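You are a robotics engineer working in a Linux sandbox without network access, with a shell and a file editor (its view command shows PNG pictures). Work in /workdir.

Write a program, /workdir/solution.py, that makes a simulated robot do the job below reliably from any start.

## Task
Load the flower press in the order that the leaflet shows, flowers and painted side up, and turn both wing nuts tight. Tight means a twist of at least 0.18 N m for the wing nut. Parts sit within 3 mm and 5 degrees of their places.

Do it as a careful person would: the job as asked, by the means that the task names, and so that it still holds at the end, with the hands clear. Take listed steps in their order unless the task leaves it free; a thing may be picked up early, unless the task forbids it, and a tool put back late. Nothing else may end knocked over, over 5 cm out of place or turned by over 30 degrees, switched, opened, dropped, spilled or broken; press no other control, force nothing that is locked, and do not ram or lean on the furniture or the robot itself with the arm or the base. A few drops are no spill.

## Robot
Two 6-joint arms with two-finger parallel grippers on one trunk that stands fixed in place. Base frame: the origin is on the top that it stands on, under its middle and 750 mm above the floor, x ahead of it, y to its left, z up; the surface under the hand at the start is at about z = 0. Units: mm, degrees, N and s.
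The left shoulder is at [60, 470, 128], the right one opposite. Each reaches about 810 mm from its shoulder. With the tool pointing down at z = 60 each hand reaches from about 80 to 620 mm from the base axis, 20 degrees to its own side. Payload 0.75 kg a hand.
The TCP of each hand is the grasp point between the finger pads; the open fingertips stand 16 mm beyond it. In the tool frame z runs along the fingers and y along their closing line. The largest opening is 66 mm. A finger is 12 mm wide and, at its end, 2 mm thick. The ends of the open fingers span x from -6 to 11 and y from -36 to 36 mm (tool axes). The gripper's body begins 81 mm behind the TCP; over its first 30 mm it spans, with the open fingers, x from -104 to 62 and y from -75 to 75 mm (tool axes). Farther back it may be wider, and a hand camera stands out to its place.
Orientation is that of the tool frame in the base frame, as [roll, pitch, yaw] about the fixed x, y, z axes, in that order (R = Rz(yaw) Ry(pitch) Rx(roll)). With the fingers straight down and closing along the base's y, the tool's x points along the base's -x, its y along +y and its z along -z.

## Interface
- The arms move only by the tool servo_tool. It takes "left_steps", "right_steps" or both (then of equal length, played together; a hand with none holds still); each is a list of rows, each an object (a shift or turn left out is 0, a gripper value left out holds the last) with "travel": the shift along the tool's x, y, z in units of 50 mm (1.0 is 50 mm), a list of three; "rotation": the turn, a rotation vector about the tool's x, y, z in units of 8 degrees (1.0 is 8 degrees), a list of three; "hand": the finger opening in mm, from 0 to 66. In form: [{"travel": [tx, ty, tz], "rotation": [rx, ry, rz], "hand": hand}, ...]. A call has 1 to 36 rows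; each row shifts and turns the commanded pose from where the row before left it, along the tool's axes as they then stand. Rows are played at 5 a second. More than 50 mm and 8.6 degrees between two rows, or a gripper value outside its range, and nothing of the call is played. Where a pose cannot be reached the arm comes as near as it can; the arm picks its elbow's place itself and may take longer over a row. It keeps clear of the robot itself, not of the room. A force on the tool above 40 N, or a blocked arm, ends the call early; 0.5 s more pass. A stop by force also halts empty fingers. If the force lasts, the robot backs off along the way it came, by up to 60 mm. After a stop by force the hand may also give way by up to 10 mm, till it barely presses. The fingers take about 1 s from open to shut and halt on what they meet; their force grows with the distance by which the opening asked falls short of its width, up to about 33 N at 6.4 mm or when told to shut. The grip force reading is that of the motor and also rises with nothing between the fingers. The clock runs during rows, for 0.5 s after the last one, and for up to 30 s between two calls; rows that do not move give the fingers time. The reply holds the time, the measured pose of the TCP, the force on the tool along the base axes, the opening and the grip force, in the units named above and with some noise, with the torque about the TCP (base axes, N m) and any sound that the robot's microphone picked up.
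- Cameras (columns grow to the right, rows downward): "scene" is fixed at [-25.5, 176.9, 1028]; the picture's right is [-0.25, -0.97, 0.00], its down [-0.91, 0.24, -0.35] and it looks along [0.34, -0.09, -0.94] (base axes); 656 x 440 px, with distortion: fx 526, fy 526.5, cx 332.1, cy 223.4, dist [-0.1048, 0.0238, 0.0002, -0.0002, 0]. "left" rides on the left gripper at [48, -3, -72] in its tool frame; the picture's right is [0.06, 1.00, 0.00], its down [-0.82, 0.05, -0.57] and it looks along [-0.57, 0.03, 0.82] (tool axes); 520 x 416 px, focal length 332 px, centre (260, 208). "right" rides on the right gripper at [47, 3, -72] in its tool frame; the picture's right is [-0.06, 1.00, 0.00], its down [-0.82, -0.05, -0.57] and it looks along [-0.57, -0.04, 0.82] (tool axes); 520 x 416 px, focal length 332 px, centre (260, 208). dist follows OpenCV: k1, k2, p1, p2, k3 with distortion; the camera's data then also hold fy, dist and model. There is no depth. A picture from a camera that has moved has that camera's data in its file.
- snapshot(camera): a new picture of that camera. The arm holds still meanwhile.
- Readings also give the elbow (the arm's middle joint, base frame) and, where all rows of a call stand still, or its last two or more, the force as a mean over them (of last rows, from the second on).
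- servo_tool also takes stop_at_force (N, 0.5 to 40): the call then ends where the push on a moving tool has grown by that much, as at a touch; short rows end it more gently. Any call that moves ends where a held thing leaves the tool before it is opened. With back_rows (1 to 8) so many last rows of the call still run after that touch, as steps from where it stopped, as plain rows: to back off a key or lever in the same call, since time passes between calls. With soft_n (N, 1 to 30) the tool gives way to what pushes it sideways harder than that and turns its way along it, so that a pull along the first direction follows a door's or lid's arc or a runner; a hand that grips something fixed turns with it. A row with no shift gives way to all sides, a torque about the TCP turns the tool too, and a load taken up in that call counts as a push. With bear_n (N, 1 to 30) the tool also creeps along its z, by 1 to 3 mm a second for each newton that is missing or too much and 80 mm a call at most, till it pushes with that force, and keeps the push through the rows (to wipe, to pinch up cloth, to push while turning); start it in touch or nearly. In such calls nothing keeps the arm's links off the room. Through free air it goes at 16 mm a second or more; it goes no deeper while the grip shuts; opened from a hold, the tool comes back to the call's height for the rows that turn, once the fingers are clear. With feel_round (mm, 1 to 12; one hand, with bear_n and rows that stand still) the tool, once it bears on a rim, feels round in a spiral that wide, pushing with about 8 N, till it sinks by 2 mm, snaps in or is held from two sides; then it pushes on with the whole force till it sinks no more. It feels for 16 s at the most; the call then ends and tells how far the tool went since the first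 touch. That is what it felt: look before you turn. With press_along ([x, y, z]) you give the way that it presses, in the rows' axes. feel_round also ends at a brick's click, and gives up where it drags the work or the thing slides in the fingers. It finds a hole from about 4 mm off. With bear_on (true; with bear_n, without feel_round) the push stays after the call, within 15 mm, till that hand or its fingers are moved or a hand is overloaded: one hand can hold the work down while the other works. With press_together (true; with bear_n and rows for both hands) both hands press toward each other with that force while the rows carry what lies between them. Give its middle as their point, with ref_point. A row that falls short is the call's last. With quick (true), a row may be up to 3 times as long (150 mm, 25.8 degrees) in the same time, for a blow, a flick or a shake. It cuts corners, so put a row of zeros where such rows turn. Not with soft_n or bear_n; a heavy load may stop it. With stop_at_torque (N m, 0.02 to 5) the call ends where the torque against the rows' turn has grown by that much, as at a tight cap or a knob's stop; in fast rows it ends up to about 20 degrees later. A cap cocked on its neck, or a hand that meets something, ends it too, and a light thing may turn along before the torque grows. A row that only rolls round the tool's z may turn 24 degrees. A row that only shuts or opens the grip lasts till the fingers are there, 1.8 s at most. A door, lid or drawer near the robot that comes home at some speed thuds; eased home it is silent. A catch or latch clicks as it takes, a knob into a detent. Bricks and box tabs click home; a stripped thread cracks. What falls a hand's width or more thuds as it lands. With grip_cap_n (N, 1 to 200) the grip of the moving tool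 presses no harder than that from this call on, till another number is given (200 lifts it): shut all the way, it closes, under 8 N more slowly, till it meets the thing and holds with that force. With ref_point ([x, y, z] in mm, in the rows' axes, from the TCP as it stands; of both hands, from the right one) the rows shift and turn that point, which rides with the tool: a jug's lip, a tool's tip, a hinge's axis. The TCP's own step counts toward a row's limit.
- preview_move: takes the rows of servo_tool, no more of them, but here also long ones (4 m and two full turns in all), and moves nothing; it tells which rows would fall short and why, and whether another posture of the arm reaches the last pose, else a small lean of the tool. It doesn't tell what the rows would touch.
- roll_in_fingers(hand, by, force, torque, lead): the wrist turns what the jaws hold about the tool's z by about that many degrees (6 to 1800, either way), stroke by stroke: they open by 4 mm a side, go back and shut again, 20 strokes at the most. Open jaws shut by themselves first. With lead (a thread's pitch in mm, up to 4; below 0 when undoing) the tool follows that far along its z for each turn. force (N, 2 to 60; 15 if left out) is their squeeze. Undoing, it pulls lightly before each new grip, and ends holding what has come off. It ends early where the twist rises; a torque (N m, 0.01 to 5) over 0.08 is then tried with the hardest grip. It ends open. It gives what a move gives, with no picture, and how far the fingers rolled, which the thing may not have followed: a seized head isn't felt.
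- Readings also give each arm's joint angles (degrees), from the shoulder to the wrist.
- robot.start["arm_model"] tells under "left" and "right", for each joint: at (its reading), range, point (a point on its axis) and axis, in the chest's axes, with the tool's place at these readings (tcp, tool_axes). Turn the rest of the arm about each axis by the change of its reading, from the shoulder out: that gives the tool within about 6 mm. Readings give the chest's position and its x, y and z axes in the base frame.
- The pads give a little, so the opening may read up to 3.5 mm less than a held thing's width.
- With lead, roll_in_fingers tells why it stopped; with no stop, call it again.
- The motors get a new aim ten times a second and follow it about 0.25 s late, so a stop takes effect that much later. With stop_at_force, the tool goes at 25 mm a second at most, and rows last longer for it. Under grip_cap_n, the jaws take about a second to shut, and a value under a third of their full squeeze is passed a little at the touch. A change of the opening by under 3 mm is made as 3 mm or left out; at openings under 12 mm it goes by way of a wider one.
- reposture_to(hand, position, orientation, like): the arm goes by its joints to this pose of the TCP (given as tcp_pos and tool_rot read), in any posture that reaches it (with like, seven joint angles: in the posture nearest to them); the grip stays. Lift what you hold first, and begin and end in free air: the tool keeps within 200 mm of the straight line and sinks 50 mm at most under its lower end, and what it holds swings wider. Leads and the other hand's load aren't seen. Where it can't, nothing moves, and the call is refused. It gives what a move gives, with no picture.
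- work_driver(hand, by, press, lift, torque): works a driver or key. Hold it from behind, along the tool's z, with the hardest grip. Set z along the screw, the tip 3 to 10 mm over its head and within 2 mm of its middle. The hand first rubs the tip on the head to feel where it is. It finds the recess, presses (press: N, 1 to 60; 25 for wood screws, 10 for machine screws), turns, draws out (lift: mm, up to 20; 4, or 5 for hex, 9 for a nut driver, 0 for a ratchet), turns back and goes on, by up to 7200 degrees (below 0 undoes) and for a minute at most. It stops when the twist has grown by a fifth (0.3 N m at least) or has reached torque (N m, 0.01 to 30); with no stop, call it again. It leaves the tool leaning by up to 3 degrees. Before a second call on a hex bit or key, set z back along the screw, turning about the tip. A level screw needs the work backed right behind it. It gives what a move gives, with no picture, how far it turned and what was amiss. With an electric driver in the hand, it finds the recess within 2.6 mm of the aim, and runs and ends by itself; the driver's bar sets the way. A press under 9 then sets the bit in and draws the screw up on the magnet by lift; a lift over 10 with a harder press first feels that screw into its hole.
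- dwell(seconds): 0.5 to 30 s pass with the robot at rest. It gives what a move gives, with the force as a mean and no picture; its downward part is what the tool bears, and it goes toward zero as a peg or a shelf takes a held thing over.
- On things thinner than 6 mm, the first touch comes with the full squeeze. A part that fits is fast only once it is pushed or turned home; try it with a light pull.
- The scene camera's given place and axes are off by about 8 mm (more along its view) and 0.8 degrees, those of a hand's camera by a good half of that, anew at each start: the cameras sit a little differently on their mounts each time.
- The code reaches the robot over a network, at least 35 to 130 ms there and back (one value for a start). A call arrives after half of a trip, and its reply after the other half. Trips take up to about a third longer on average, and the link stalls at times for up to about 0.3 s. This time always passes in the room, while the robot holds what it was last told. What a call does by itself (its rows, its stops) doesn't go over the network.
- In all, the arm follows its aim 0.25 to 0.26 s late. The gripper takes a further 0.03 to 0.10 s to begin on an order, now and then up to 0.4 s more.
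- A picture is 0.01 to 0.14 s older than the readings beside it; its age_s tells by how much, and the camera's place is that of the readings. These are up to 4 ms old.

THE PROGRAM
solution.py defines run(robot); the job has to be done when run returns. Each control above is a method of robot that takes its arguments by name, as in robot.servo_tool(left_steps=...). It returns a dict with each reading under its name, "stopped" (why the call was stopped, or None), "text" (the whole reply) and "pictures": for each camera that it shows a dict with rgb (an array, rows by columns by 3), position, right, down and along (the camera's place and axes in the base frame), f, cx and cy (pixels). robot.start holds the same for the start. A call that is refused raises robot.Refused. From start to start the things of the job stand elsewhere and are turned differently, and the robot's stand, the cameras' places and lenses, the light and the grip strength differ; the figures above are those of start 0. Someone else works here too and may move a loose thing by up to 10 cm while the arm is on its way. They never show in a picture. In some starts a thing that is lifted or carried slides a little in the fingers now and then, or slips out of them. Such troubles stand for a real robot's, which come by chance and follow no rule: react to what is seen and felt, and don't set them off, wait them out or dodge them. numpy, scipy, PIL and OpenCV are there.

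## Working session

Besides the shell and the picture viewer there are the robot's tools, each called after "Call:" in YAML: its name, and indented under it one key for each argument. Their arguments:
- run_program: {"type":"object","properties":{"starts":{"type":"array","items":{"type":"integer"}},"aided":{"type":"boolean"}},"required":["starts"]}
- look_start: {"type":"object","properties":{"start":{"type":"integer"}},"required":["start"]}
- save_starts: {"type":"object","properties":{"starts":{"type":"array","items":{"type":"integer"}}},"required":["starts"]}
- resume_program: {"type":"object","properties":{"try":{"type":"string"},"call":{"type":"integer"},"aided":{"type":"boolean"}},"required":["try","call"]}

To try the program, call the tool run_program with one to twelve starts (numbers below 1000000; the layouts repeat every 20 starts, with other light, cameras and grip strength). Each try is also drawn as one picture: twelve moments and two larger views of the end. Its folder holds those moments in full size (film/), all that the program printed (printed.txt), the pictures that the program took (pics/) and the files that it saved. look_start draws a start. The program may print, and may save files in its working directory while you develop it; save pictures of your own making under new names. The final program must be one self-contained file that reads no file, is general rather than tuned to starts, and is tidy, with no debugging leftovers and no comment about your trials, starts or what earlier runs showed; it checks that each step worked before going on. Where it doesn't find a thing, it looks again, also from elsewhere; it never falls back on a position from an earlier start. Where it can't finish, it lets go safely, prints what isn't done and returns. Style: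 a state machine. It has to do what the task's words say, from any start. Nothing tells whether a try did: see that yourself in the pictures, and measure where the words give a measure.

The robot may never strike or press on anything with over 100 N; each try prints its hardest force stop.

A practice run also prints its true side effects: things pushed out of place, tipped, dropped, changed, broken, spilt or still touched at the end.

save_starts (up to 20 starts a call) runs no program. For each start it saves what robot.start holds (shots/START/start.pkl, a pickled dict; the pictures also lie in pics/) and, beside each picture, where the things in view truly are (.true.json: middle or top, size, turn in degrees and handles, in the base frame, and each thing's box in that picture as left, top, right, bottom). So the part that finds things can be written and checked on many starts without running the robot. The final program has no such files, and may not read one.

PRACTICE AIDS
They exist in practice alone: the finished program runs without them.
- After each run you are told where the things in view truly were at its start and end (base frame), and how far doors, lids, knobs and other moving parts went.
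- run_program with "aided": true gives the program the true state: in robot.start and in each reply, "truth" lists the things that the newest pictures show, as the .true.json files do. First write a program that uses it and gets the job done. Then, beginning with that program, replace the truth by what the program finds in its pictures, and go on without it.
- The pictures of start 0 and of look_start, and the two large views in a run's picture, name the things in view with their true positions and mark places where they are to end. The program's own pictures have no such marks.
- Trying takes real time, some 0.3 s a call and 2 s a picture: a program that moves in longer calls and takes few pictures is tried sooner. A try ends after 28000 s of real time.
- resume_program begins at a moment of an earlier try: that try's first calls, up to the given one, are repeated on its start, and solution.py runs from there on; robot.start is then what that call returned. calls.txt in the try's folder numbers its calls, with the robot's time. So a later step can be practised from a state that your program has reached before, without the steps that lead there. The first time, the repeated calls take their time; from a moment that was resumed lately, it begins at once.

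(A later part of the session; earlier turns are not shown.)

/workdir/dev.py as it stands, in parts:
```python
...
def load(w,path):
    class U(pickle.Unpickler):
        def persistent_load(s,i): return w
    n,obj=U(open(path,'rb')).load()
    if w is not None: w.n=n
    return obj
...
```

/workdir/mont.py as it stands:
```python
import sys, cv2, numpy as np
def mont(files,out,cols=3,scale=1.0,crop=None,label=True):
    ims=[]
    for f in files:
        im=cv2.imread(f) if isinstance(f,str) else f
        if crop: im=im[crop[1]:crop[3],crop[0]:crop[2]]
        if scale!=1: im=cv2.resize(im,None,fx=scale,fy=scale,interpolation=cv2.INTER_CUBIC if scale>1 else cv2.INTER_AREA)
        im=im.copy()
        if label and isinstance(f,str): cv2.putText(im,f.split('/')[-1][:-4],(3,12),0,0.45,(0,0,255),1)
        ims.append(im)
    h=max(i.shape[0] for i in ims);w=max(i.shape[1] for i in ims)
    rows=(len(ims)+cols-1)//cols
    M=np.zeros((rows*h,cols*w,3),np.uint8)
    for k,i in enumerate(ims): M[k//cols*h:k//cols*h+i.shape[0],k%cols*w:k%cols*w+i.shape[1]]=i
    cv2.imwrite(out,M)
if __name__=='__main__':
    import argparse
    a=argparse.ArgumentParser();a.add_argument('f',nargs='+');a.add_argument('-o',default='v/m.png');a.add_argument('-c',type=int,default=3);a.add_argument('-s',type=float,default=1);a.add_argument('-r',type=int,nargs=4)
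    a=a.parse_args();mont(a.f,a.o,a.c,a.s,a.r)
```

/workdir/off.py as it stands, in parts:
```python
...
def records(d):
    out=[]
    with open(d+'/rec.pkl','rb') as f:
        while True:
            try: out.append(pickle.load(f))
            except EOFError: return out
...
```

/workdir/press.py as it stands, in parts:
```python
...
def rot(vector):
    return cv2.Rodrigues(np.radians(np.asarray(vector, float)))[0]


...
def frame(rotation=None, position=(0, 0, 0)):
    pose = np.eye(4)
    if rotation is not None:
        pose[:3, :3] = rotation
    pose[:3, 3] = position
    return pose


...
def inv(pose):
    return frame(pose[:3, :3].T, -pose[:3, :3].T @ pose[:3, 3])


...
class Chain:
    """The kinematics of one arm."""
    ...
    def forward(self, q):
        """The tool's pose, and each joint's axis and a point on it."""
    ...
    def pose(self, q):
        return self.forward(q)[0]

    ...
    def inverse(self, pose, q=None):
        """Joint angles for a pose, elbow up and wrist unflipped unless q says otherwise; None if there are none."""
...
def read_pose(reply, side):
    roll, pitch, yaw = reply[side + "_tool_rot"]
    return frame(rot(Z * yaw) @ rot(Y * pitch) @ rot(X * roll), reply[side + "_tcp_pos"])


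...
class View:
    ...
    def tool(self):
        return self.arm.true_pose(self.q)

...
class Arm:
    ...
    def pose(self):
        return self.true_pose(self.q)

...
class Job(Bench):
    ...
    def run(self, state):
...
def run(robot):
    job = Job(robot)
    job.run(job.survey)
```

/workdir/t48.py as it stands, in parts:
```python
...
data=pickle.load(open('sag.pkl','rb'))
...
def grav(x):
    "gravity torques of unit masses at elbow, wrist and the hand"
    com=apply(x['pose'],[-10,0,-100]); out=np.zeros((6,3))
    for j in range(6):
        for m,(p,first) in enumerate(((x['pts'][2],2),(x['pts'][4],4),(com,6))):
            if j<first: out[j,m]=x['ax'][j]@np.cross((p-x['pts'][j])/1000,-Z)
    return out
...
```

```bash
cd /workdir; cat > t49.py <<'E'
import pickle,numpy as np,sys
from t48 import *
k=sys.argv[1]
for x in data[k]:
    g=grav(x)
    if (abs(x['run'][1:3])>2.0).any(): print(x['i'],'e',np.round(x['e'],2),'run',np.round(x['run'][1:3],1),'g1',np.round(g[1]*1000),'g2',np.round(g[2,1:]*1000),'z',round(x['pose'][2,3]),x['w'])
E
python3 t49.py 044_start28l | head -90
```

```text
63 e [ 0.09 -1.26 -1.49  0.04  1.01 -0.08] run [-18.8  -0.5] g1 [190. 485. 485.] g2 [295. 295.] z 225 65.9
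65 e [ 0.13 -0.04 -0.7  -0.28 -0.02 -0.4 ] run [4.8 5.3] g1 [204. 504. 510.] g2 [300. 305.] z 174 65.9
67 e [-0.05 -0.1  -1.26  0.19  0.48  0.31] run [  6.9 -12.3] g1 [230. 528. 522.] g2 [298. 291.] z 171 65.9
69 e [-0.11 -1.69 -0.58  0.26  0.07  0.1 ] run [-10.2  26.3] g1 [198. 494. 492.] g2 [296. 294.] z 112 65.9
71 e [-0.11 -0.24 -1.4   0.28  0.39 -0.28] run [ 2.3 -3.8] g1 [201. 499. 499.] g2 [298. 298.] z 121 65.9
73 e [-0.03 -1.5   0.2  -0.05  0.02 -0.36] run [-33.5  33. ] g1 [ 47. 345. 354.] g2 [298. 306.] z 197 65.9
85 e [ 0.3  -0.43  0.19  0.02  0.29  0.33] run [6.9 5.8] g1 [ 78. 363. 342.] g2 [285. 264.] z 140 65.9
92 e [-0.25 -1.19 -0.74  0.24  0.11 -0.47] run [-11.   -9.5] g1 [ 24. 301. 310.] g2 [278. 286.] z 119 51.0
93 e [ 0.02 -0.25 -1.18 -0.05  0.46  0.03] run [ 42.8 -57.8] g1 [221. 519. 522.] g2 [298. 301.] z 104 51.0
101 e [-0.12 -2.39  0.2   0.11 -0.45 -0.1 ] run [-4.3  0. ] g1 [221. 519. 525.] g2 [298. 304.] z 102 51.0
107 e [ 0.13  0.24  0.34  0.01 -0.51  0.14] run [ 2.6 -1. ] g1 [227. 524. 527.] g2 [297. 300.] z 90 51.0
112 e [ 0.05 -2.36 -0.81  0.08  0.27 -0.2 ] run [ -4.2 -11.2] g1 [228. 527. 526.] g2 [299. 298.] z 106 66.0
114 e [-0.32 -1.43 -0.43  0.15  0.44 -0.44] run [-40.3  44.7] g1 [ 46. 344. 352.] g2 [298. 306.] z 194 66.0
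139 e [-0.35 -0.54 -0.72 -0.45  0.08 -0.2 ] run [12.9 -2.1] g1 [108. 395. 374.] g2 [286. 266.] z 136 66.0
147 e [-0.07 -1.46 -1.11  0.02  0.47 -0.13] run [-9.7 -9.1] g1 [ 63. 341. 348.] g2 [278. 285.] z 115 51.0
148 e [-0.   -0.52 -0.9   0.03  0.16  0.25] run [ 35.7 -50. ] g1 [222. 520. 522.] g2 [298. 300.] z 105 51.0
157 e [-0.2   0.2   0.07 -0.1  -0.43 -0.2 ] run [ 2.8 -1. ] g1 [226. 523. 526.] g2 [297. 301.] z 93 51.0
160 e [-0.17 -2.3  -0.24 -0.01 -0.05 -0.1 ] run [-4.4  0. ] g1 [220. 518. 524.] g2 [298. 304.] z 105 51.0
169 e [-0.17 -0.15  0.18 -0.03 -0.13 -0.31] run [ 2.4 -1. ] g1 [227. 524. 528.] g2 [297. 301.] z 93 51.0
172 e [-0.11 -2.37 -0.31 -0.27  0.18 -0.23] run [-4.4  0. ] g1 [221. 519. 525.] g2 [298. 304.] z 104 51.0
178 e [-0.38  0.03 -0.18 -0.1   0.13 -0.45] run [ 2.6 -1. ] g1 [227. 525. 528.] g2 [297. 301.] z 92 51.0
181 e [ 0.01 -1.87 -0.97 -0.16  0.44 -0.08] run [-4.7  0. ] g1 [219. 517. 524.] g2 [298. 305.] z 108 51.0
195 e [ 0.03 -1.84 -0.97 -0.23  0.26 -0.22] run [ -3.6 -10.7] g1 [227. 526. 526.] g2 [299. 299.] z 110 66.0
197 e [ 0.28 -0.9  -0.93 -0.19  0.53 -0.19] run [-40.1  44.4] g1 [ 43. 341. 349.] g2 [298. 306.] z 195 66.0
222 e [ 0.33 -0.77 -1.45 -0.28  1.42 -0.15] run [ 20.9 -13.6] g1 [148. 438. 421.] g2 [290. 273.] z 130 66.0
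230 e [ 0.06 -1.61 -1.41 -0.05  0.6  -0.09] run [-8.4 -8.1] g1 [112. 395. 400.] g2 [283. 288.] z 112 51.0
231 e [ 0.09 -0.22 -1.61 -0.35  0.79  0.19] run [ 26.  -37.8] g1 [221. 518. 521.] g2 [298. 300.] z 102 51.0
240 e [ 0.04  0.35 -1.   -0.27  0.44 -0.12] run [ 2.3 -1. ] g1 [224. 521. 525.] g2 [297. 301.] z 96 51.0
245 e [-0.15 -1.88 -1.78 -0.06  0.87 -0.25] run [-3.2 -9.9] g1 [225. 524. 523.] g2 [298. 298.] z 105 66.0
247 e [ 0.05 -1.   -0.62 -0.13  0.24 -0.14] run [-39.4  43.2] g1 [ 44. 342. 350.] g2 [298. 306.] z 196 66.0
272 e [-0.05  0.02 -2.5  -0.45  1.34 -0.53] run [ 30.9 -29.3] g1 [189. 485. 469.] g2 [296. 280.] z 131 66.0
280 e [ 0.22 -1.37 -1.61  0.04  0.51  0.1 ] run [-6.8 -8.2] g1 [162. 453. 457.] g2 [290. 295.] z 112 51.0
281 e [-0.07 -0.31 -1.29 -0.25  0.59  0.2 ] run [ 14.5 -23.5] g1 [220. 517. 520.] g2 [298. 300.] z 103 51.0
294 e [ 0.17 -1.59 -2.   -0.3   0.92 -0.11] run [-2.7 -9.1] g1 [224. 522. 522.] g2 [298. 298.] z 107 66.0
296 e [-0.21 -0.98 -1.02 -0.25  0.79 -0.66] run [-39.   42.4] g1 [ 44. 341. 350.] g2 [298. 306.] z 194 66.0
316 e [ 0.47  0.47 -2.1  -0.1   0.62  0.63] run [ 3.  -2.9] g1 [ 36. 333. 308.] g2 [297. 272.] z 200 66.0
318 e [ 0.77 -0.15 -0.74 -0.47  0.25  0.53] run [ 2.1 29.1] g1 [-16. 253. 272.] g2 [269. 288.] z 101 66.0
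320 e [ 0.43 -0.25 -0.91 -0.27  0.4   0.38] run [25.3  2.1] g1 [104. 378. 354.] g2 [274. 250.] z 105 66.0
329 e [ 0.02 -0.38 -1.47 -0.5   0.67  0.01] run [ 47.3 -77.3] g1 [242. 542. 546.] g2 [300. 303.] z 111 18.8
341 e [ 0.21  0.06 -0.96 -0.05 -0.08 -0.06] run [0.2 5.9] g1 [246. 543. 547.] g2 [297. 301.] z 71 17.9
343 e [ 0.02 -0.12 -3.48 -0.24  1.24 -0.32] run [ 0.4 -9.3] g1 [244. 544. 545.] g2 [300. 301.] z 112 35.9
345 e [ 0.04  2.7  -7.19  0.3   3.36  0.63] run [ 13.  -21.8] g1 [272. 569. 560.] g2 [297. 288.] z 116 65.9
347 e [ 0.17 -1.27 -1.94 -0.37  0.53 -0.22] run [-10.2  14.5] g1 [255. 554. 553.] g2 [299. 298.] z 122 65.9
349 e [-0.05 -1.45 -1.62 -0.34  0.43  0.48] run [-3.1  9.9] g1 [248. 547. 548.] g2 [300. 301.] z 95 13.2
352 e [ 0.03  0.34 -1.48 -0.16  0.45 -0.02] run [0.7 7. ] g1 [243. 542. 546.] g2 [299. 303.] z 84 13.0
353 e [-0.   -0.67 -3.48  0.05  1.58 -0.13] run [ 0.1 -6.1] g1 [243. 543. 543.] g2 [300. 300.] z 107 13.2
355 e [ 0.05  1.37 -4.78  0.3   2.18  0.18] run [ 13.6 -22.8] g1 [275. 572. 562.] g2 [297. 287.] z 115 66.0
362 e [-0.08 -0.99 -0.33 -0.4  -0.36 -0.45] run [-49.   60.2] g1 [ 44. 342. 349.] g2 [298. 306.] z 197 66.0
366 e [ 0.75 -0.04 -1.53 -0.    0.54  1.2 ] run [ 2.9 -2.5] g1 [ 39. 336. 311.] g2 [297. 272.] z 200 66.0
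368 e [ 0.8  -0.23 -0.41 -0.18 -0.21  0.84] run [ 2.3 31.9] g1 [-29. 239. 259.] g2 [269. 288.] z 100 66.0
370 e [ 0.4   0.11 -1.02 -0.16  0.26  0.42] run [25.7  2.3] g1 [ 91. 362. 338.] g2 [271. 248.] z 104 66.0
380 e [-0.12  0.85 -3.64 -0.31  1.76 -0.03] run [ 49.4 -78.9] g1 [235. 535. 538.] g2 [300. 303.] z 110 18.9
393 e [ 0.13 -0.17 -3.56 -0.11  1.59 -0.02] run [ 0.4 -8.8] g1 [239. 539. 541.] g2 [300. 301.] z 111 35.9
395 e [ 0.25  1.31 -4.59 -0.1   2.07  0.41] run [ 11.4 -18.6] g1 [268. 566. 556.] g2 [298. 288.] z 115 65.9
399 e [-0.58 -1.26 -1.82 -0.79  0.46  0.46] run [-2.5  9.2] g1 [243. 542. 543.] g2 [299. 300.] z 95 13.0
405 e [ 0.11 -0.87 -3.81 -0.2   2.03 -0.02] run [-2.5 -3.6] g1 [235. 534. 536.] g2 [299. 301.] z 104 12.6
407 e [-0.01  2.12 -6.32  0.05  3.    0.72] run [ 13.2 -21.8] g1 [266. 565. 555.] g2 [299. 289.] z 114 66.0
409 e [ 0.11 -0.73 -3.24 -0.38  1.51 -0.49] run [-8.9 11.9] g1 [248. 548. 547.] g2 [300. 299.] z 120 66.0
411 e [ 0.73 -0.59 -2.03  0.02  1.4   0.74] run [-46.3  59.3] g1 [ 42. 338. 313.] g2 [296. 271.] z 194 66.0
413 e [ 0.29  0.63 -3.15 -0.07  1.4   0.66] run [ 25.4 -34.4] g1 [162. 462. 438.] g2 [300. 276.] z 198 66.0
415 e [ 0.16 -0.7  -1.6   0.06  0.65  0.05] run [-15.1  21.7] g1 [ 96. 394. 368.] g2 [298. 272.] z 196 66.0
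417 e [ 0.15  0.58 -2.95 -0.28  1.34  0.07] run [ 24.5 -37.1] g1 [203. 501. 477.] g2 [299. 274.] z 199 66.0
419 e [-0.09  0.2  -1.52 -0.28  0.31 -0.04] run [6.8 4. ] g1 [230. 528. 547.] g2 [299. 318.] z 101 66.0
421 e [-0.05  0.61 -2.53 -0.38  0.88 -0.05] run [-0.5  5.1] g1 [252. 552. 563.] g2 [300. 311.] z 103 66.0
423 e [-0.08 -0.83 -0.71 -0.2   0.33 -0.19] run [-44.4  55.6] g1 [ 67. 364. 339.] g2 [297. 273.] z 199 66.0
425 e [ 0.23  1.21 -4.29 -0.    1.84  0.23] run [ 29.8 -44.5] g1 [198. 497. 481.] g2 [299. 283.] z 197 66.0
429 e [ 1.57 -0.23 -0.93  0.45  0.18  1.67] run [-47.3  58.1] g1 [-56. 242. 217.] g2 [297. 273.] z 202 66.0
431 e [ 0.89 -0.52 -1.41  0.41  0.66  1.03] run [ 24.8 -25.7] g1 [ 77. 375. 350.] g2 [298. 273.] z 198 66.0
433 e [-0.1   0.32 -2.45 -0.24  0.91 -0.57] run [ 40.2 -61.9] g1 [234. 527. 537.] g2 [293. 303.] z 189 66.0
435 e [ 0.1  -0.48 -2.87 -0.34  1.73  0.29] run [-10.8  17.7] g1 [196. 495. 487.] g2 [299. 291.] z 188 66.0
437 e [ 0.25 -0.51 -1.55 -0.12  0.32 -0.13] run [-32.1  44.7] g1 [ 41. 339. 346.] g2 [298. 305.] z 194 66.0
468 e [ 0.45  0.12 -1.76  0.38  0.27  0.55] run [ 24.5 -31.7] g1 [145. 445. 426.] g2 [300. 281.] z 202 66.0
470 e [ 0.26 -0.87 -0.56  0.23 -0.36  0.28] run [-14.4  19.9] g1 [ 78. 376. 356.] g2 [298. 278.] z 202 66.0
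472 e [ 0.24  0.69 -2.9  -0.14  1.13  0.53] run [ 22.9 -33.1] g1 [181. 480. 462.] g2 [300. 282.] z 202 66.0
474 e [ 0.96 -0.5  -1.23  0.05  0.11  0.93] run [-28.5  39.9] g1 [ 47. 344. 324.] g2 [297. 277.] z 201 66.0
476 e [ 0.25  0.61 -3.19  0.35  1.44  0.75] run [ 37.2 -54.4] g1 [216. 513. 495.] g2 [297. 279.] z 200 66.0
478 e [ 0.46 -1.05 -1.76  0.18  0.66  0.42] run [-13.5  22.2] g1 [167. 467. 447.] g2 [300. 280.] z 194 66.0
480 e [ 0.01 -0.56 -0.47  0.09  0.01 -0.01] run [-46.   53.5] g1 [-71. 227. 207.] g2 [298. 278.] z 204 66.0
482 e [ 0.7   0.36 -2.04  0.34  0.2   0.98] run [ 24.6 -24. ] g1 [ 54. 352. 332.] g2 [297. 278.] z 202 66.0
484 e [-0.14  0.77 -3.8  -0.21  1.7  -0.38] run [ 49.6 -73.3] g1 [244. 537. 546.] g2 [292. 301.] z 180 66.0
486 e [-0.1  -0.71 -2.64 -0.07  1.55 -0.  ] run [-7.4 11.3] g1 [224. 521. 508.] g2 [297. 284.] z 191 66.0
488 e [-0.32 -0.57 -1.28 -0.1   0.27 -0.71] run [-39.1  56.4] g1 [ 42. 339. 347.] g2 [298. 306.] z 195 66.0
519 e [ 0.14 -0.07 -1.63 -0.21  0.46  0.01] run [ 24.4 -31.1] g1 [141. 441. 424.] g2 [300. 282.] z 198 66.0
521 e [ 0.45 -1.11 -0.63 -0.07  0.07  0.49] run [-14.3  19.5] g1 [ 75. 373. 354.] g2 [297. 279.] z 197 66.0
523 e [ 0.06 -0.14 -1.71 -0.43  0.65 -0.29] run [ 22.6 -32.3] g1 [179. 479. 462.] g2 [300. 283.] z 197 66.0
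525 e [-0.02 -1.47 -0.02 -0.48 -0.15 -0.2 ] run [-28.2  39. ] g1 [ 48. 345. 326.] g2 [297. 278.] z 198 66.0
527 e [ 0.6   0.12 -1.96 -0.39  0.67  0.05] run [ 36.5 -52.8] g1 [212. 510. 493.] g2 [297. 280.] z 199 66.0
529 e [ 0.67 -0.63 -2.19 -0.08  1.01  0.36] run [-13.   21.3] g1 [160. 460. 442.] g2 [300. 282.] z 191 66.0
531 e [ 0.57 -0.18 -0.92  0.05  0.47  0.68] run [-45.8  52.5] g1 [-77. 221. 202.] g2 [298. 279.] z 200 66.0
533 e [ 0.87  0.17 -1.8   0.03  0.72  0.96] run [ 24.6 -23.6] g1 [ 51. 348. 330.] g2 [297. 279.] z 198 66.0
```

```bash
cd /workdir; ls runs | tail -30; grep -h "STATE\|TROUBLE\|END" runs/044_start31/out.txt | cut -c1-150
```

```text
033_start12
033_start13
033_start15
034_start13
035_start13
036_start13
037_start13
038_start13
039_start13
040_start13
041_start0
041_start1
041_start11
041_start12
041_start16
041_start19
041_start4
041_start9
042_start14
042_start15
042_start16
042_start19
042_start20
042_start24
043_start21
043_start27
044_start28
044_start29
044_start30
044_start31
STATE survey None t 0 call 0 real 0 None [([269.0, 21.0, 41.0], 122.0, 0)]
STATE read None t 79 call 34 real 87 [267.31  21.08 -57.43] [([269.0, 21.0, 41.0], 122.0, 0)]
STATE fetch_base ('card', 0) t 100 call 42 real 105 [267.31  21.08 -57.43] [([269.0, 21.0, 41.0], 122.0, 0)]
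STATE study ('card', 0) t 179 call 82 real 175 [277.77  -0.58  -8.58] [([279.0, 0.0, 41.0], 171.0, 0)]
STATE fit_part ('card', 0) t 214 call 102 real 205 [277.23   0.49  -8.52] [([279.0, 0.0, 41.0], 171.0, 0)]
STATE fit_part ('lavender', 0) t 283 call 135 real 292 [277.01   0.74  -8.73] [([281.0, 0.0, 41.0], 171.0, 0)]
STATE fit_part ('card', 0) t 322 call 156 real 334 [278.82   0.27  -8.12] [([281.0, 1.0, 41.0], 171.0, 0)]
STATE fit_part ('fern', 0) t 364 call 178 real 384 [278.73   1.73  -8.27] [([281.0, 1.0, 41.0], 171.0, 0)]
STATE fit_part ('card', 0) t 399 call 198 real 423 [279.43   0.96  -7.93] [([282.0, 2.0, 41.0], 172.0, 0)]
STATE fit_part ('daisy', 0) t 449 call 222 real 481 [279.19   2.11  -8.16] [([282.0, 2.0, 41.0], 171.0, 0)]
STATE fit_part ('card', 0) t 494 call 245 real 535 [279.82   1.84  -8.02] [([282.0, 2.0, 41.0], 172.0, 0)]
STATE fit_part ('board', 0) t 533 call 266 real 580 [279.78   2.32  -8.15] [([282.0, 2.0, 41.0], 172.0, 0)]
STATE fit_part ('spacer', 1) t 576 call 288 real 627 [280.22   2.31  -7.92] [([282.0, 2.0, 41.0], 172.0, 0)]
TROUBLE 601 call 301 fit_part the spacer was missed None
STATE check_base ('spacer', 1) t 609 call 305 real 651 [280.22   2.31  -7.92] [([282.0, 2.0, 41.0], 172.0, 0)]
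STATE fetch_base ('spacer', 1) t 611 call 307 real 653 [279.78   1.47  -7.8 ] [([282.0, 2.0, 41.0], 172.0, 0)]
STATE study ('spacer', 1) t 611 call 307 real 653 [279.78   1.47  -7.8 ] [([282.0, 2.0, 41.0], 172.0, 0)]
STATE fit_part ('spacer', 1) t 611 call 307 real 653 [279.78   1.47  -7.8 ] [([282.0, 2.0, 41.0], 172.0, 0)]
STATE fit_part ('spacer', -1) t 661 call 334 real 719 [279.53   2.29  -7.94] [([282.0, 3.0, 41.0], 173.0, 0)]
STATE fit_part ('washer', 1) t 741 call 383 real 824 [279.53   3.73  -7.09] [([282.0, 4.0, 41.0], 172.0, 0)]
STATE fit_part ('washer', -1) t 803 call 413 real 927 [279.94   3.42  -7.14] [([282.0, 4.0, 41.0], 172.0, 0)]
STATE fetch_nut ('nut', 1) t 860 call 442 real 1009 [280.25   3.51  -7.04] [([282.0, 3.0, 41.0], 172.0, 0)]
STATE pass_nut ('nut', 1) t 895 call 458 real 1042 [280.25   3.51  -7.04] [([282.0, 3.0, 41.0], 172.0, 0)]
STATE fit_nut ('nut', 1) t 926 call 471 real 1085 [280.25   3.51  -7.04] [([282.0, 3.0, 41.0], 172.0, 0)]
STATE fetch_nut ('nut', -1) t 950 call 484 real 1139 [279.88   3.89  -7.16] [([282.0, 4.0, 41.0], 173.0, 0)]
STATE pass_nut ('nut', -1) t 983 call 502 real 1168 [279.88   3.89  -7.16] [([282.0, 4.0, 41.0], 173.0, 0)]
STATE fit_nut ('nut', -1) t 1010 call 514 real 1202 [279.88   3.89  -7.16] [([282.0, 4.0, 41.0], 173.0, 0)]
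STATE tighten None t 1033 call 527 real 1254 [279.8    4.33  -7.1 ] [([282.0, 4.0, 41.0], 173.0, 0)]
STATE check_base None t 1182 call 620 real 2033 [279.8    4.33  -7.1 ] [([282.0, 9.0, 41.0], 169.0, 0)]
STATE fetch_base None t 1184 call 622 real 2035 [279.78   8.86 -10.83] [([282.0, 9.0, 41.0], 169.0, 0)]
STATE study None t 1184 call 622 real 2035 [279.78   8.86 -10.83] [([282.0, 9.0, 41.0], 169.0, 0)]
STATE tighten None t 1184 call 622 real 2035 [279.78   8.86 -10.83] [([282.0, 9.0, 41.0], 169.0, 0)]
STATE check_base None t 1360 call 733 real 2691 [279.78   8.86 -10.83] [([284.0, 6.0, 41.0], 169.0, 0)]
STATE fetch_base None t 1362 call 735 real 2693 [281.75   4.97 -10.41] [([284.0, 6.0, 41.0], 169.0, 0)]
STATE study None t 1362 call 735 real 2693 [281.75   4.97 -10.41] [([284.0, 6.0, 41.0], 169.0, 0)]
STATE tighten None t 1362 call 735 real 2693 [281.75   4.97 -10.41] [([284.0, 6.0, 41.0], 169.0, 0)]
STATE check_base None t 1407 call 756 real 2840 [281.75   4.97 -10.41] [([284.0, 4.0, 41.0], 168.0, 0)]
STATE put_back None t 1410 call 758 real 2842 [281.31   3.57 -11.33] [([284.0, 4.0, 41.0], 168.0, 0)]
END 1440 []
```

```bash
cd /workdir; for s in 28 29 30 31; do echo == $s; grep -h "STATE fit_\|hover\|sunk\|  end" runs/044_start$s/out.txt | awk '/STATE/{printf "\n%s %s %s :", $2,$3,$4; next} {print}' | cut -c1-125 | grep -A400 "spacer" | head -60; done
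```

```text
== 28
fit_part ('spacer', 1) :  hover 684 [ 0.44  0.17  0.46 -0.07] droop -0.65 held [ 3.65 -0.09  2.47  0.    0.59 -0.  ]
  sunk 687 3.8217240715922998 [-6.5, 12.4, -3.1]
  sunk 689 9.00795066219753 [-5.5, 11.3, -2.4]
  end [8.1] 0.75 57.0 [ 5.34 -0.09  1.59 -0.11 -4.44  0.  ]

fit_part ('spacer', 1) :  hover 773 [ 0.88  0.29 -1.43 -0.2 ] droop -0.03 held [ 3.95  0.06  2.81 -0.12  1.   -0.  ]
  sunk 776 6.734150817880419 [-4.7, 10.0, -1.5]
  sunk 779 12.110011046826088 [-4.9, 8.5, -0.9]
  end [12.53] 0.74 56.0 [ 5.02 -0.04  3.26  0.04 -3.09  0.  ]

fit_part ('spacer', -1) :
fit_part ('spacer', -1) :
fit_part ('spacer', -1) :
fit_part ('spacer', -1) :
fit_part ('spacer', -1) :
fit_part ('spacer', -1) :
== 29
fit_part ('spacer', 1) :
fit_part ('spacer', 1) :
fit_part ('spacer', 1) :  hover 712 [ 0.39 -0.67 -0.07 -0.06] droop 0.21 held [ 2.87  0.32  5.62  0.16 -0.7   0.  ]
  sunk 715 21.63046612941571 [-7.9, 13.4, -2.3]
  sunk 717 30.301235489738332 [-4.7, 7.4, 11.5]
  end [28.93] 0.62 47.0 [2.07 0.33 4.34 0.36 5.27 0.01]

fit_part ('spacer', -1) :  hover 776 [-0.63  0.18  0.52 -0.13] droop 0.05 held [ 2.88  0.25  2.55  0.22 -0.66  0.  ]
  sunk 779 8.333372298459366 [-3.3, 11.5, 8.3]
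  sunk 781 19.841571358098903 [-2.6, 9.6, 6.9]
  end [22.78] 0.2 15.0 [3.04 0.18 5.55 0.33 3.78 0.01]

fit_part ('spacer', -1) :  hover 847 [-0.82 -0.46 -0.8  -0.16] droop 0.01 held [ 2.02  0.22  2.19  0.37 -1.32  0.  ]
  sunk 850 13.558504631134497 [-2.0, 6.5, 0.0]
  sunk 852 25.906317023514617 [-1.2, 4.5, 7.5]
  end [27.07] 0.7 53.0 [ 0.99  0.27  3.39  1.27 -1.16  0.01]

fit_part ('washer', 1) :  hover 909 [-0.31 -1.14 -0.95 -0.03] droop -0.14 held [ 3.47  0.1   6.49 -0.14 -0.68 -0.  ]
  sunk 912 4.871226586476581 [0.7, -0.7, 0.7]
  sunk 914 5.142205510144123 [-3.6, -3.9, 0.9]
  end [5.86] 0.33 35.0 [ 1.79  0.25  7.22 -0.22 -4.28  0.  ]

fit_part ('washer', 1) :
fit_part ('washer', 1) :
fit_part ('washer', 1) :
fit_part ('washer', 1) :
fit_part ('washer', 1) :
== 30
fit_part ('spacer', 1) :  hover 565 [ 0.4  -0.29  0.51 -0.14] droop 0.15 held [2.21 0.01 2.91 0.   1.64 0.  ]
  sunk 568 12.828492291625636 [-6.7, 11.9, -1.7]
  sunk 570 26.643107905179946 [-4.9, 10.2, -0.2]
  end [26.28] 0.62 47.0 [ 2.64  0.08  2.62 -0.14 -0.54  0.  ]

fit_part ('spacer', -1) :  hover 604 [-0.19 -0.15  0.    0.06] droop 0.09 held [ 3.88  0.    3.35 -0.2  -1.8  -0.  ]
  sunk 607 0.20869798034435405 [-2.4, 4.6, 8.8]
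  sunk 610 7.732760377651502 [0.0, 2.0, 3.0]
  end [7.38] 0.8 61.0 [ 4.11  0.01  3.    0.05 -1.86  0.  ]

fit_part ('washer', 1) :  hover 654 [-0.42 -0.81 -1.99 -0.05] droop -0.06 held [ 3.3  -0.14  7.65 -0.3   0.32 -0.  ]
  sunk 657 2.6417930923749253 [2.6, 4.4, 2.2]
  sunk 660 8.0453510210953 [-4.1, -5.5, 0.7]
  end [9.01] 0.8 86.0 [ 2.86 -0.28  8.65 -0.35 -1.49  0.  ]

fit_part ('washer', -1) :  hover 699 [ 0.49  0.46 -1.76 -0.01] droop -0.0 held [ 3.97 -0.07  6.   -0.06 -0.14 -0.  ]
  sunk 702 4.1327624798272495 [-0.2, -1.2, 2.9]
  sunk 705 5.3353659479421935 [-2.7, -6.8, -0.6]
  end [5.04] 0.8 86.0 [ 4.07 -0.07  5.72  0.03 -0.09  0.  ]

fit_nut ('nut', 1) :  hover 790 [-0.28  0.11 -0.98 -0.12] droop 0.08 held [ 2.53 -0.17  5.44 -1.3  -1.39 -0.04]
  sunk 793 10.039092181913787 [-6.9, 12.8, 0.2]
  sunk 796 14.749637279836975 [-8.4, 13.2, 7.3]
  end [6.47] 1.0 51.0 [ 3.05 -0.05 -2.8  -1.43  0.86 -0.07]

fit_nut ('nut', -1) :  hover 846 [ 0.24  0.77 -1.49  0.01] droop -0.07 held [ 1.72 -0.19  2.23 -1.32  2.05  0.28]
  sunk 850 3.39678949481673 [-0.6, -0.4, 1.3]
  sunk 852 6.899553851748308 [-2.5, -6.4, 5.6]
  end [5.43] 0.86 44.0 [ 1.73  0.08  0.77 -0.13  1.61  0.25]

fit_nut ('nut', 1) :
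fit_nut ('nut', 1) :
fit_nut ('nut', 1) :
== 31
fit_part ('spacer', 1) :
fit_part ('spacer', 1) :  hover 652 [-0.77 -0.04 -1.68  0.04] droop 0.11 held [ 2.37 -0.04  2.18  0.1  -1.28  0.  ]
  sunk 655 11.94069651101016 [2.9, -3.7, 0.5]
  sunk 658 21.60960434217388 [-3.5, 9.1, -2.4]
  end [21.57] 0.82 62.0 [ 2.23  0.02  2.2  -0.18 -0.62 -0.  ]

fit_part ('spacer', -1) :  hover 717 [-0.31 -0.05  2.85 -0.05] droop 0.07 held [ 3.65 -0.01  2.36 -0.35 -1.58 -0.  ]
  sunk 720 -1.31228537452823 [-1.0, 4.5, 8.7]
  sunk 723 -1.3121593314154012 [-3.5, 8.1, 9.0]
  end [-1.58] 0.87 66.0 [ 3.67  0.03  2.09 -0.46 -1.21 -0.  ]
  hover 732 [-0.69 -0.04 -0.85  0.01] droop 0.07 held [ 3.66  0.01  2.16 -0.38 -1.28 -0.  ]
  sunk 735 7.025710437304596 [-1.2, 0.0, 1.7]
  sunk 737 13.64218506735834 [-2.0, 5.8, -0.4]
  end [13.61] 0.8 61.0 [ 3.36  0.05  2.17 -0.4   0.57 -0.01]

fit_part ('washer', 1) :  hover 792 [-0.27  0.41 -0.07  0.06] droop -0.1 held [ 3.56 -0.    6.68  0.09 -0.62  0.  ]
  sunk 796 6.411285775250292 [-6.5, -10.8, 0.4]
  sunk 798 6.803456780428519 [-5.6, -9.0, 4.0]
  end [6.43] 0.8 86.0 [ 3.72  0.12  6.32  0.14 -0.19  0.  ]

fit_part ('washer', -1) :  hover 850 [-0.35  0.22 -2.47 -0.24] droop -0.11 held [ 2.82  0.09  6.2  -0.08 -0.26  0.  ]
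  sunk 853 8.410574906755429 [-2.7, -9.3, -1.4]
  sunk 855 14.899480147917828 [0.1, -0.6, 3.5]
  end [16.08] 0.79 85.0 [ 2.08 -0.03  7.41  0.15 -2.25  0.  ]

fit_nut ('nut', 1) :  hover 938 [0.28 0.35 0.05 0.04] droop 0.11 held [ 4.4   0.03  6.05 -1.43 -0.98 -0.78]
  sunk 941 5.807024463575274 [-7.2, 12.2, -0.4]
  sunk 944 12.23190240449243 [-6.6, 11.0, -1.1]
  end [6.08] 0.86 44.0 [ 4.34 -0.02 -0.04 -1.72  0.73 -0.79]

fit_nut ('nut', -1) :  hover 1022 [ 0.07 -0.47  0.38  0.04] droop 0.07 held [ 2.16  0.01  5.69 -2.95 -0.29 -1.21]
  sunk 1025 5.728651961231122 [-1.2, 4.0, 2.0]
  sunk 1028 7.861339139918073 [-3.4, 9.1, 4.6]
  end [5.19] 0.91 50.0 [ 2.21  0.15  3.05 -2.02  0.74 -1.25]
```

```bash
cd /workdir; cat > t50.py <<'E'
"""offline test of the self-correcting aim"""
import sys,pickle,glob,os
from off import *
np.set_printoptions(precision=2,suppress=True,linewidth=200)
def extract(d,s):
    st=pickle.load(open(d+'/start.pkl','rb')); ch=Chain(st,s); out=[]
    for i,(n,k,r) in enumerate(records(d),1):
        if isinstance(r,str) or n=='snapshot': continue
        rows=k.get(s+'_steps') if n=='servo_tool' else None
        read=read_pose(r,s); q=ch.inverse(read,np.array(r[s+'_joint angles'])[Chain.MOVING])
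        if q is None: continue
        if r['stopped']: out.append(dict(i=i,kind='reset',pose=read)); continue
        if n=='reposture_to' and k['hand']==s:
            out.append(dict(i=i,kind='reset',pose=frame(rot(Z*k['orientation'][2])@rot(Y*k['orientation'][1])@rot(X*k['orientation'][0]),k['position']))); continue
        if not rows: continue
        rel=[np.eye(4)]
        for x in rows: rel.append(rel[-1]@frame(rot(np.array(x.get('rotation',[0,0,0]))*8),np.array(x.get('travel',[0,0,0]))*50))
        start=read@inv(rel[-1]); qs=[q]
        for a in rel[::-1]:
            z=ch.inverse(start@a,qs[-1]); qs.append(z if z is not None else qs[-1])
        qs=np.array(qs[1:][::-1]); run=np.zeros(6); dq=np.diff(qs,axis=0)
        for j in range(6):
            for v in dq[::-1,j]:
                if run[j]*v<0 and abs(v)>0.02: break
                run[j]+=v
        flips=((dq[1:]*dq[:-1])<-0.05).sum(0)
        length=sum(np.linalg.norm(x.get('travel',[0,0,0]))*50 for x in rows)
        rest=0
        for x in rows[::-1]:
            if 'travel' in x or 'rotation' in x: break
            rest+=1
        w=r[s+'_gripper_width']
        kind='shake' if flips[1]>=8 else 'quiver' if flips[2]>=3 else 'shoulder' if abs(dq[:,[0,2,3,4,5]]).sum()<0.6+0.1*abs(dq[:,1]).sum() and abs(dq[:,1]).sum()>0.05 else 'travel' if length>30 and not 2<w<9 else 'other'
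        pts=ch.forward(q)[2]
        out.append(dict(i=i,kind=kind,rel=rel[-1],q=q,run=run,pose=read,L=np.linalg.norm((pts[4]-pts[1])[:2]),rest=rest,last=dq[len(dq)-1-rest] if rest<len(dq) else 0*q,w=w,dq=qs[-1]-qs[0],F=r[s+'_wrist_force']))
    return ch,out
if __name__=='__main__':
    data={}
    for d in sorted(glob.glob('runs/04[1-4]*')+glob.glob('runs/033*')):
        for s in('left','right'): data[d[5:]+s[0]]=extract(d,s)
    pickle.dump(data,open('moves.pkl','wb'))
    import collections
    print(collections.Counter(x['kind'] for c,o in data.values() for x in o))
E
time python3 t50.py
```

```text
Counter({'travel': 3124, 'other': 1369, 'shake': 993, 'shoulder': 669, 'quiver': 182, 'reset': 66})
real	0m33.909s
user	0m33.632s
sys	0m0.118s
```

```bash
cd /workdir; cat > t51.py <<'E'
import pickle,sys
from off import *
np.set_printoptions(precision=2,suppress=True,linewidth=200)
data=pickle.load(open('moves.pkl','rb'))
def replay(half,gain,sgain,keys=None):
    first=[];trav=[];sh=[]
    for key,(ch,o) in data.items():
        if keys and key[:3] not in keys: continue
        aim=ch.tool.copy(); prev=None; n=0
        for x in o:
            if x['kind']=='reset': aim=x['pose']; prev='reset'; continue
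            aim=aim@x['rel']; q=x['q']; c=ch.inverse(aim,q)
            if c is None: aim=x['pose']; continue
            e=c-q; h=half(x['L'])
            if x['kind']=='travel':
                slid=abs(x['run'])>2*h+0.4
                exp=np.where(slid,np.sign(x['run'])*h,np.clip(e,-h,h))
                trav.append((x['L'],e,slid*np.sign(x['run']),x['rest'],x['last'],key))
                aim=ch.pose(c+gain*(exp-e)); n=0
            elif x['kind']=='shake':
                n=n+1 if prev=='shake' else 1
                first.append((x['L'],e,(aim-x['pose'])[:3,3],n,prev,key,x['i'],last_slid))
                aim=ch.pose(c-e*(sgain if n==1 else 1/n))
            elif x['kind'] in('shoulder','quiver'):
                sh.append((x['L'],e,x['dq'],prev,x['kind'],key,x['i'],x['pose'][2,3]-pz))
            if x['kind']=='travel': last_slid=slid*np.sign(x['run'])
            prev=x['kind']; pz=x['pose'][2,3]
    return first,trav,sh
if __name__=='__main__':
  for gain in (0.4,0.7,1.0):
    for hs in ((.5,.3),(.65,.6),(.8,.9)):
        half=lambda L: np.array([.2,hs[0]+hs[1]*(L/400-1),.5,.2,.35,.35])
        f,t,s=replay(half,gain,1.0,('043','044'))
        f1=[x for x in f if x[3]==1 and x[4]=='travel']; f2=[x for x in f if x[3]>=2]
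        E=np.array([x[1] for x in f1]);P=np.array([x[2] for x in f1])
        print(gain,hs,len(f1),'joint mean',E.mean(0),'sd',E.std(0),'xyz',P.mean(0),P.std(0),'z99',np.percentile(P[:,2],[1,99]))
  P=np.array([x[2] for x in f2]);print('later',len(P),P.mean(0),P.std(0))
E
time python3 t51.py
```

```text
0.4 (0.5, 0.3) 205 joint mean [ 0.01 -0.2   0.06  0.05 -0.02  0.08] sd [0.14 0.36 0.31 0.4  0.23 0.26] xyz [-0.6  -0.04  1.52] [1.55 1.35 2.98] z99 [-4.47  8.15]
0.4 (0.65, 0.6) 205 joint mean [ 0.01 -0.18  0.06  0.04 -0.02  0.09] sd [0.14 0.32 0.31 0.39 0.23 0.26] xyz [-0.61 -0.03  1.39] [1.55 1.34 2.62] z99 [-4.45  7.49]
0.4 (0.8, 0.9) 205 joint mean [ 0.01 -0.17  0.06  0.04 -0.02  0.09] sd [0.14 0.29 0.31 0.39 0.23 0.26] xyz [-0.61 -0.02  1.27] [1.55 1.32 2.37] z99 [-3.54  6.78]
0.7 (0.5, 0.3) 205 joint mean [ 0.03 -0.16  0.05  0.09 -0.01  0.07] sd [0.17 0.34 0.35 0.29 0.26 0.28] xyz [-0.81 -0.04  1.18] [1.65 1.25 2.81] z99 [-4.29  7.45]
0.7 (0.65, 0.6) 205 joint mean [ 0.04 -0.13  0.05  0.09 -0.01  0.07] sd [0.18 0.27 0.35 0.29 0.26 0.28] xyz [-0.82 -0.03  0.9 ] [1.66 1.23 2.19] z99 [-4.61  6.16]
0.7 (0.8, 0.9) 205 joint mean [ 0.04 -0.09  0.05  0.08 -0.01  0.07] sd [0.18 0.26 0.35 0.28 0.26 0.28] xyz [-0.84 -0.02  0.59] [1.66 1.22 2.08] z99 [-4.77  5.28]
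1.0 (0.5, 0.3) 205 joint mean [ 0.06 -0.1   0.    0.09  0.02  0.07] sd [0.21 0.34 0.41 0.25 0.32 0.35] xyz [-0.92 -0.05  0.89] [1.8  1.34 2.9 ] z99 [-5.08  7.96]
1.0 (0.65, 0.6) 205 joint mean [ 0.06 -0.05  0.    0.09  0.02  0.07] sd [0.21 0.28 0.41 0.25 0.32 0.35] xyz [-0.93 -0.04  0.4 ] [1.81 1.31 2.14] z99 [-5.34  5.68]
1.0 (0.8, 0.9) 205 joint mean [0.06 0.01 0.   0.09 0.02 0.07] sd [0.21 0.33 0.41 0.25 0.32 0.35] xyz [-0.96 -0.03 -0.1 ] [1.83 1.29 2.57] z99 [-5.86  5.13]
later 398 [0.02 0.07 0.15] [0.98 0.95 2.15]
real	0m31.366s
user	0m23.514s
sys	0m0.202s
```

```bash
cd /workdir; cat > t52.py <<'E'
from t51 import *
half=lambda L: np.array([.2,.72+.75*(L/400-1),.5,.2,.35,.35])
f,t,s=replay(half,0.75,1.0,('043','044'))
# travel: shoulder lead by direction, per arm
for kind in('quiver','shoulder'):
  a=[(x[0],x[1][1],x[2][1],x[7]) for x in s if x[3]=='shake' and x[4]==kind and x[7]<-1.5]
  a=np.array(a)
  for lo,hi in((200,380),(380,450),(450,500),(500,600)):
    m=(a[:,0]>lo)&(a[:,0]<=hi)
    if m.any(): print(kind,lo,hi,m.sum(),'lead',a[m,1].mean().round(2),a[m,1].std().round(2),'model',half(a[m,0].mean())[1].round(2))
print('second stages')
for i in range(1,len(s)):
    x,y=s[i],s[i-1]
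    if x[5]==y[5] and x[6]==y[6]+1 and x[2][1]>0 and y[2][1]>0 and y[7]<-1.5 and x[5][:3]=='044' and x[4]=='quiver':
        print(x[5],x[6],'L',round(x[0]),'lead1',y[1][1].round(2),'lead2',x[1][1].round(2),'cmd mm',round(np.radians(x[2][1])*x[0],1),'moved',round(-x[7],1))
E
python3 t52.py
```

```text
quiver 450 500 10 lead 1.02 0.32 model 0.89
quiver 500 600 69 lead 0.95 0.38 model 0.96
shoulder 200 380 27 lead 0.94 0.76 model 0.53
shoulder 380 450 2 lead 2.25 0.03 model 0.8
shoulder 450 500 6 lead 2.42 0.7 model 0.86
shoulder 500 600 62 lead 0.92 0.24 model 0.96
second stages
044_start28l 99 L 523 lead1 1.45 lead2 1.64 cmd mm 2.6 moved -0.1
044_start28l 108 L 527 lead1 1.39 lead2 0.63 cmd mm 5.2 moved 14.0
044_start28l 158 L 523 lead1 1.75 lead2 2.11 cmd mm 3.6 moved -0.2
044_start28l 170 L 524 lead1 1.18 lead2 1.94 cmd mm 6.8 moved 0.1
044_start28l 179 L 524 lead1 1.18 lead2 1.99 cmd mm 5.2 moved -0.4
044_start28l 191 L 526 lead1 0.82 lead2 1.03 cmd mm 8.0 moved 8.7
044_start28l 241 L 522 lead1 1.26 lead2 0.81 cmd mm 1.1 moved 10.6
044_start28l 290 L 525 lead1 0.72 lead2 0.31 cmd mm 7.5 moved 10.2
044_start28l 339 L 545 lead1 0.85 lead2 0.93 cmd mm 2.3 moved 5.2
044_start28l 389 L 543 lead1 0.84 lead2 0.87 cmd mm 5.0 moved 5.4
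044_start28r 132 L 516 lead1 0.96 lead2 0.76 cmd mm 7.7 moved 8.9
044_start28r 215 L 520 lead1 0.61 lead2 0.36 cmd mm 11.0 moved 8.3
044_start28r 265 L 520 lead1 0.51 lead2 0.75 cmd mm 13.2 moved 12.6
044_start28r 309 L 519 lead1 1.26 lead2 1.06 cmd mm 8.2 moved 8.4
044_start29l 86 L 521 lead1 1.31 lead2 1.18 cmd mm 1.3 moved 0.1
044_start29l 98 L 523 lead1 0.53 lead2 0.97 cmd mm 8.2 moved 5.1
044_start29l 143 L 522 lead1 1.39 lead2 0.69 cmd mm 1.2 moved 14.0
044_start29l 184 L 523 lead1 0.59 lead2 0.98 cmd mm 8.1 moved 5.6
044_start29l 238 L 520 lead1 1.57 lead2 1.62 cmd mm 1.2 moved 0.3
044_start29l 245 L 518 lead1 1.8 lead2 2.07 cmd mm 0.9 moved 0.1
044_start29l 257 L 526 lead1 0.4 lead2 0.75 cmd mm 12.4 moved 11.6
044_start29l 364 L 566 lead1 -0.09 lead2 1.45 cmd mm 26.2 moved 8.5
044_start29l 395 L 496 lead1 1.22 lead2 1.16 cmd mm 9.5 moved 11.3
044_start29l 433 L 497 lead1 0.56 lead2 0.7 cmd mm 15.3 moved 12.1
044_start29r 120 L 522 lead1 1.25 lead2 1.25 cmd mm 5.7 moved 5.9
044_start29r 162 L 525 lead1 0.41 lead2 0.5 cmd mm 10.7 moved 11.4
044_start29r 206 L 523 lead1 0.48 lead2 0.83 cmd mm 11.3 moved 10.1
044_start29r 291 L 523 lead1 0.93 lead2 0.54 cmd mm 6.7 moved 6.0
044_start30l 84 L 526 lead1 0.72 lead2 0.8 cmd mm 6.8 moved 5.0
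044_start30l 134 L 527 lead1 1.1 lead2 1.13 cmd mm 8.0 moved 7.4
044_start30l 174 L 528 lead1 0.7 lead2 1.08 cmd mm 10.8 moved 9.6
044_start30l 234 L 527 lead1 0.87 lead2 1.26 cmd mm 10.0 moved 8.5
044_start30l 286 L 563 lead1 0.56 lead2 0.54 cmd mm 14.2 moved 13.8
044_start30l 310 L 501 lead1 1.58 lead2 0.97 cmd mm 1.6 moved 7.5
044_start30l 407 L 559 lead1 0.96 lead2 1.4 cmd mm 10.1 moved 4.7
044_start30r 106 L 514 lead1 0.86 lead2 0.81 cmd mm 5.4 moved 6.7
044_start30r 154 L 514 lead1 0.8 lead2 0.85 cmd mm 5.2 moved 4.3
044_start30r 211 L 513 lead1 1.04 lead2 0.62 cmd mm 1.7 moved 3.9
044_start30r 258 L 514 lead1 0.83 lead2 0.79 cmd mm 4.4 moved 5.9
044_start30r 337 L 547 lead1 0.51 lead2 0.93 cmd mm 6.5 moved 5.4
044_start30r 363 L 485 lead1 1.05 lead2 0.98 cmd mm 1.3 moved 1.2
044_start30r 438 L 486 lead1 0.73 lead2 1.1 cmd mm 5.8 moved 3.5
044_start31l 130 L 524 lead1 0.73 lead2 0.59 cmd mm 5.8 moved 9.4
044_start31l 173 L 523 lead1 0.73 lead2 1.03 cmd mm 7.3 moved 5.1
044_start31l 217 L 522 lead1 1.0 lead2 0.74 cmd mm 3.3 moved 4.5
044_start31l 261 L 523 lead1 0.72 lead2 1.01 cmd mm 5.6 moved 5.6
044_start31l 329 L 564 lead1 0.77 lead2 0.89 cmd mm 8.8 moved 9.8
044_start31l 370 L 487 lead1 1.18 lead2 1.33 cmd mm 1.2 moved -0.0
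044_start31l 378 L 491 lead1 0.81 lead2 0.84 cmd mm 6.9 moved 6.7
044_start31l 479 L 563 lead1 1.3 lead2 1.11 cmd mm 6.4 moved 6.5
044_start31l 522 L 489 lead1 1.07 lead2 1.05 cmd mm 4.2 moved 2.2
044_start31r 151 L 525 lead1 0.5 lead2 0.81 cmd mm 8.9 moved 8.0
044_start31r 193 L 526 lead1 0.46 lead2 0.48 cmd mm 8.8 moved 6.5
044_start31r 240 L 527 lead1 0.82 lead2 0.3 cmd mm 5.2 moved 7.5
044_start31r 283 L 527 lead1 0.95 lead2 1.09 cmd mm 8.0 moved 9.2
044_start31r 408 L 552 lead1 0.99 lead2 0.98 cmd mm 4.8 moved 0.4
044_start31r 437 L 512 lead1 0.68 lead2 0.82 cmd mm 8.9 moved 6.5
```

```bash
cd /workdir; grep -A200 "STATE fit_part ('spacer', 1)" runs/044_start29/out.txt | cut -c1-210 | grep -v "STATE \(fetch_base\|study\|check_base\)" | head -70
```

```text
STATE fit_part ('spacer', 1) t 588 call 296 real 702 [273.2   -1.57  -4.09] [([263.0, -2.0, 41.0], 176.0, 0)]
  ring [384.67 400.49  13.53   0.     0.88] 1.0 152.0 [[294.0, 340.0, 12.0], [374.0, 400.0, 7.0]]
TROUBLE 617 call 311 fit_part the spacer was missed None
STATE fit_part ('spacer', 1) t 625 call 317 real 729 [272.52   0.2   -4.58] [([263.0, -2.0, 41.0], 176.0, 0)]
  ring [384.68 400.56  13.1   -0.01   1.43] 0.99 151.0 [[294.0, 340.0, 12.0], [374.0, 400.0, 7.0]]
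  gripped -60 [ 5.63 -0.56 13.12] 17.8
TROUBLE 658 call 335 fit_part the spacer has slipped out None
STATE fit_part ('spacer', 1) t 667 call 341 real 759 [273.38  -2.14  -4.12] [([263.0, -2.0, 41.0], 176.0, 0)]
  ring [389.54 401.26  13.04   0.     0.67] 0.99 151.0 [[294.0, 340.0, 12.0], [379.0, 401.0, 7.0]]
  gripped -60 [3.52 0.89 2.03] 17.8
  grasp 695 0.84 64.0 [2.87 0.32 5.62] 17.8
  hover 712 [ 0.39 -0.67 -0.07 -0.06] droop 0.21 held [ 2.87  0.32  5.62  0.16 -0.7   0.  ]
  sunk 715 21.63046612941571 [-7.9, 13.4, -2.3]
  sunk 717 30.301235489738332 [-4.7, 7.4, 11.5]
  end [28.93] 0.62 47.0 [2.07 0.33 4.34 0.36 5.27 0.01]
  ringcheck spacer 0.87 66.0 0.85 0.0 [-0.18 -0.59  0.95]
STATE fit_part ('spacer', -1) t 722 call 369 real 837 [272.68  -0.85  -4.59] [([263.0, -2.0, 41.0], 176.0, 0)]
  ring [304.53 340.55  18.72   0.     0.7 ] 1.0 152.0 [[294.0, 340.0, 12.0], [331.0, -7.0, 60.0]]
  gripped 15 [3.36 0.15 1.98] 17.8
  grasp 755 0.79 60.0 [2.88 0.25 2.55] 17.8
  hover 776 [-0.63  0.18  0.52 -0.13] droop 0.05 held [ 2.88  0.25  2.55  0.22 -0.66  0.  ]
  sunk 779 8.333372298459366 [-3.3, 11.5, 8.3]
  sunk 781 19.841571358098903 [-2.6, 9.6, 6.9]
  end [22.78] 0.2 15.0 [3.04 0.18 5.55 0.33 3.78 0.01]
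  grasp 783 0.26 20.0 [3.91 0.13 5.  ] 14.9
TROUBLE 783 call 398 fit_part the spacer sits askew in the fingers None
STATE fit_part ('spacer', -1) t 808 call 411 real 956 [271.18   1.6   -5.63] [([262.0, 0.0, 41.0], 175.0, 0)]
  ring [301.17 340.69  18.84   0.     0.71] 1.0 152.0 [[291.0, 340.0, 12.0], [330.0, -6.0, 60.0]]
  gripped 0 [2.63 0.08 1.87] 19.0
  grasp 836 0.79 60.0 [2.02 0.22 2.19] 19.0
  hover 847 [-0.82 -0.46 -0.8  -0.16] droop 0.01 held [ 2.02  0.22  2.19  0.37 -1.32  0.  ]
  sunk 850 13.558504631134497 [-2.0, 6.5, 0.0]
  sunk 852 25.906317023514617 [-1.2, 4.5, 7.5]
  end [27.07] 0.7 53.0 [ 0.99  0.27  3.39  1.27 -1.16  0.01]
  ringcheck spacer 0.92 70.0 0.85 0.0 [-0.55 -1.25  1.49]
STATE fit_part ('washer', 1) t 857 call 438 real 1033 [271.68   0.48  -5.57] [([262.0, 0.0, 41.0], 175.0, 0)]
  ring [ 307.32 -426.95   14.53   -0.      0.36] 0.93 156.0 [[248.0, -427.0, 15.0], [303.0, -427.0, 15.0]]
  gripped -60 [ 4.38 -1.07  7.9 ] 20.9
  grasp 888 0.75 80.0 [3.47 0.1  6.49] 20.9
  hover 909 [-0.31 -1.14 -0.95 -0.03] droop -0.14 held [ 3.47  0.1   6.49 -0.14 -0.68 -0.  ]
  sunk 912 4.871226586476581 [0.7, -0.7, 0.7]
  sunk 914 5.142205510144123 [-3.6, -3.9, 0.9]
  end [5.86] 0.33 35.0 [ 1.79  0.25  7.22 -0.22 -4.28  0.  ]
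  grasp 917 0.34 37.0 [ 3.85 -0.01  5.42] 5.0
TROUBLE 917 call 466 fit_part the washer sits askew in the fingers None
STATE fit_part ('washer', 1) t 928 call 473 real 1155 [280.72   2.7   -5.25] [([271.0, 1.0, 41.0], 176.0, 0)]
  ring [ 251.66 -425.08   14.38   -0.      0.15] 0.91 153.0 [[248.0, -427.0, 15.0], [246.0, 2.0, 63.0]]
TROUBLE 958 call 486 fit_part the washer was missed None
STATE fit_part ('washer', 1) t 971 call 493 real 1197 [281.03   0.44  -4.64] [([271.0, 1.0, 41.0], 176.0, 0)]
TROUBLE 1032 call 539 fit_part no loose washer is to be seen None
STATE fit_part ('washer', 1) t 1039 call 544 real 1255 [280.93   0.56  -4.67] [([271.0, 1.0, 41.0], 176.0, 0)]
TROUBLE 1107 call 594 fit_part no loose washer is to be seen None
STATE fit_part ('washer', 1) t 1115 call 599 real 1318 [281.12   0.44  -4.66] [([271.0, 1.0, 41.0], 176.0, 0)]
TROUBLE 1185 call 649 fit_part no loose washer is to be seen None
STATE fit_part ('washer', 1) t 1192 call 654 real 1384 [281.11   0.3   -4.64] [([271.0, 1.0, 41.0], 176.0, 0)]
TROUBLE 1253 call 700 fit_part no loose washer is to be seen None
END 1260 ['fit a washer', 'fit a washer', 'fit a nut', 'fit a nut', 'tighten a nut', 'tighten a nut', 'tighten a nut', 'put the press back']
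```

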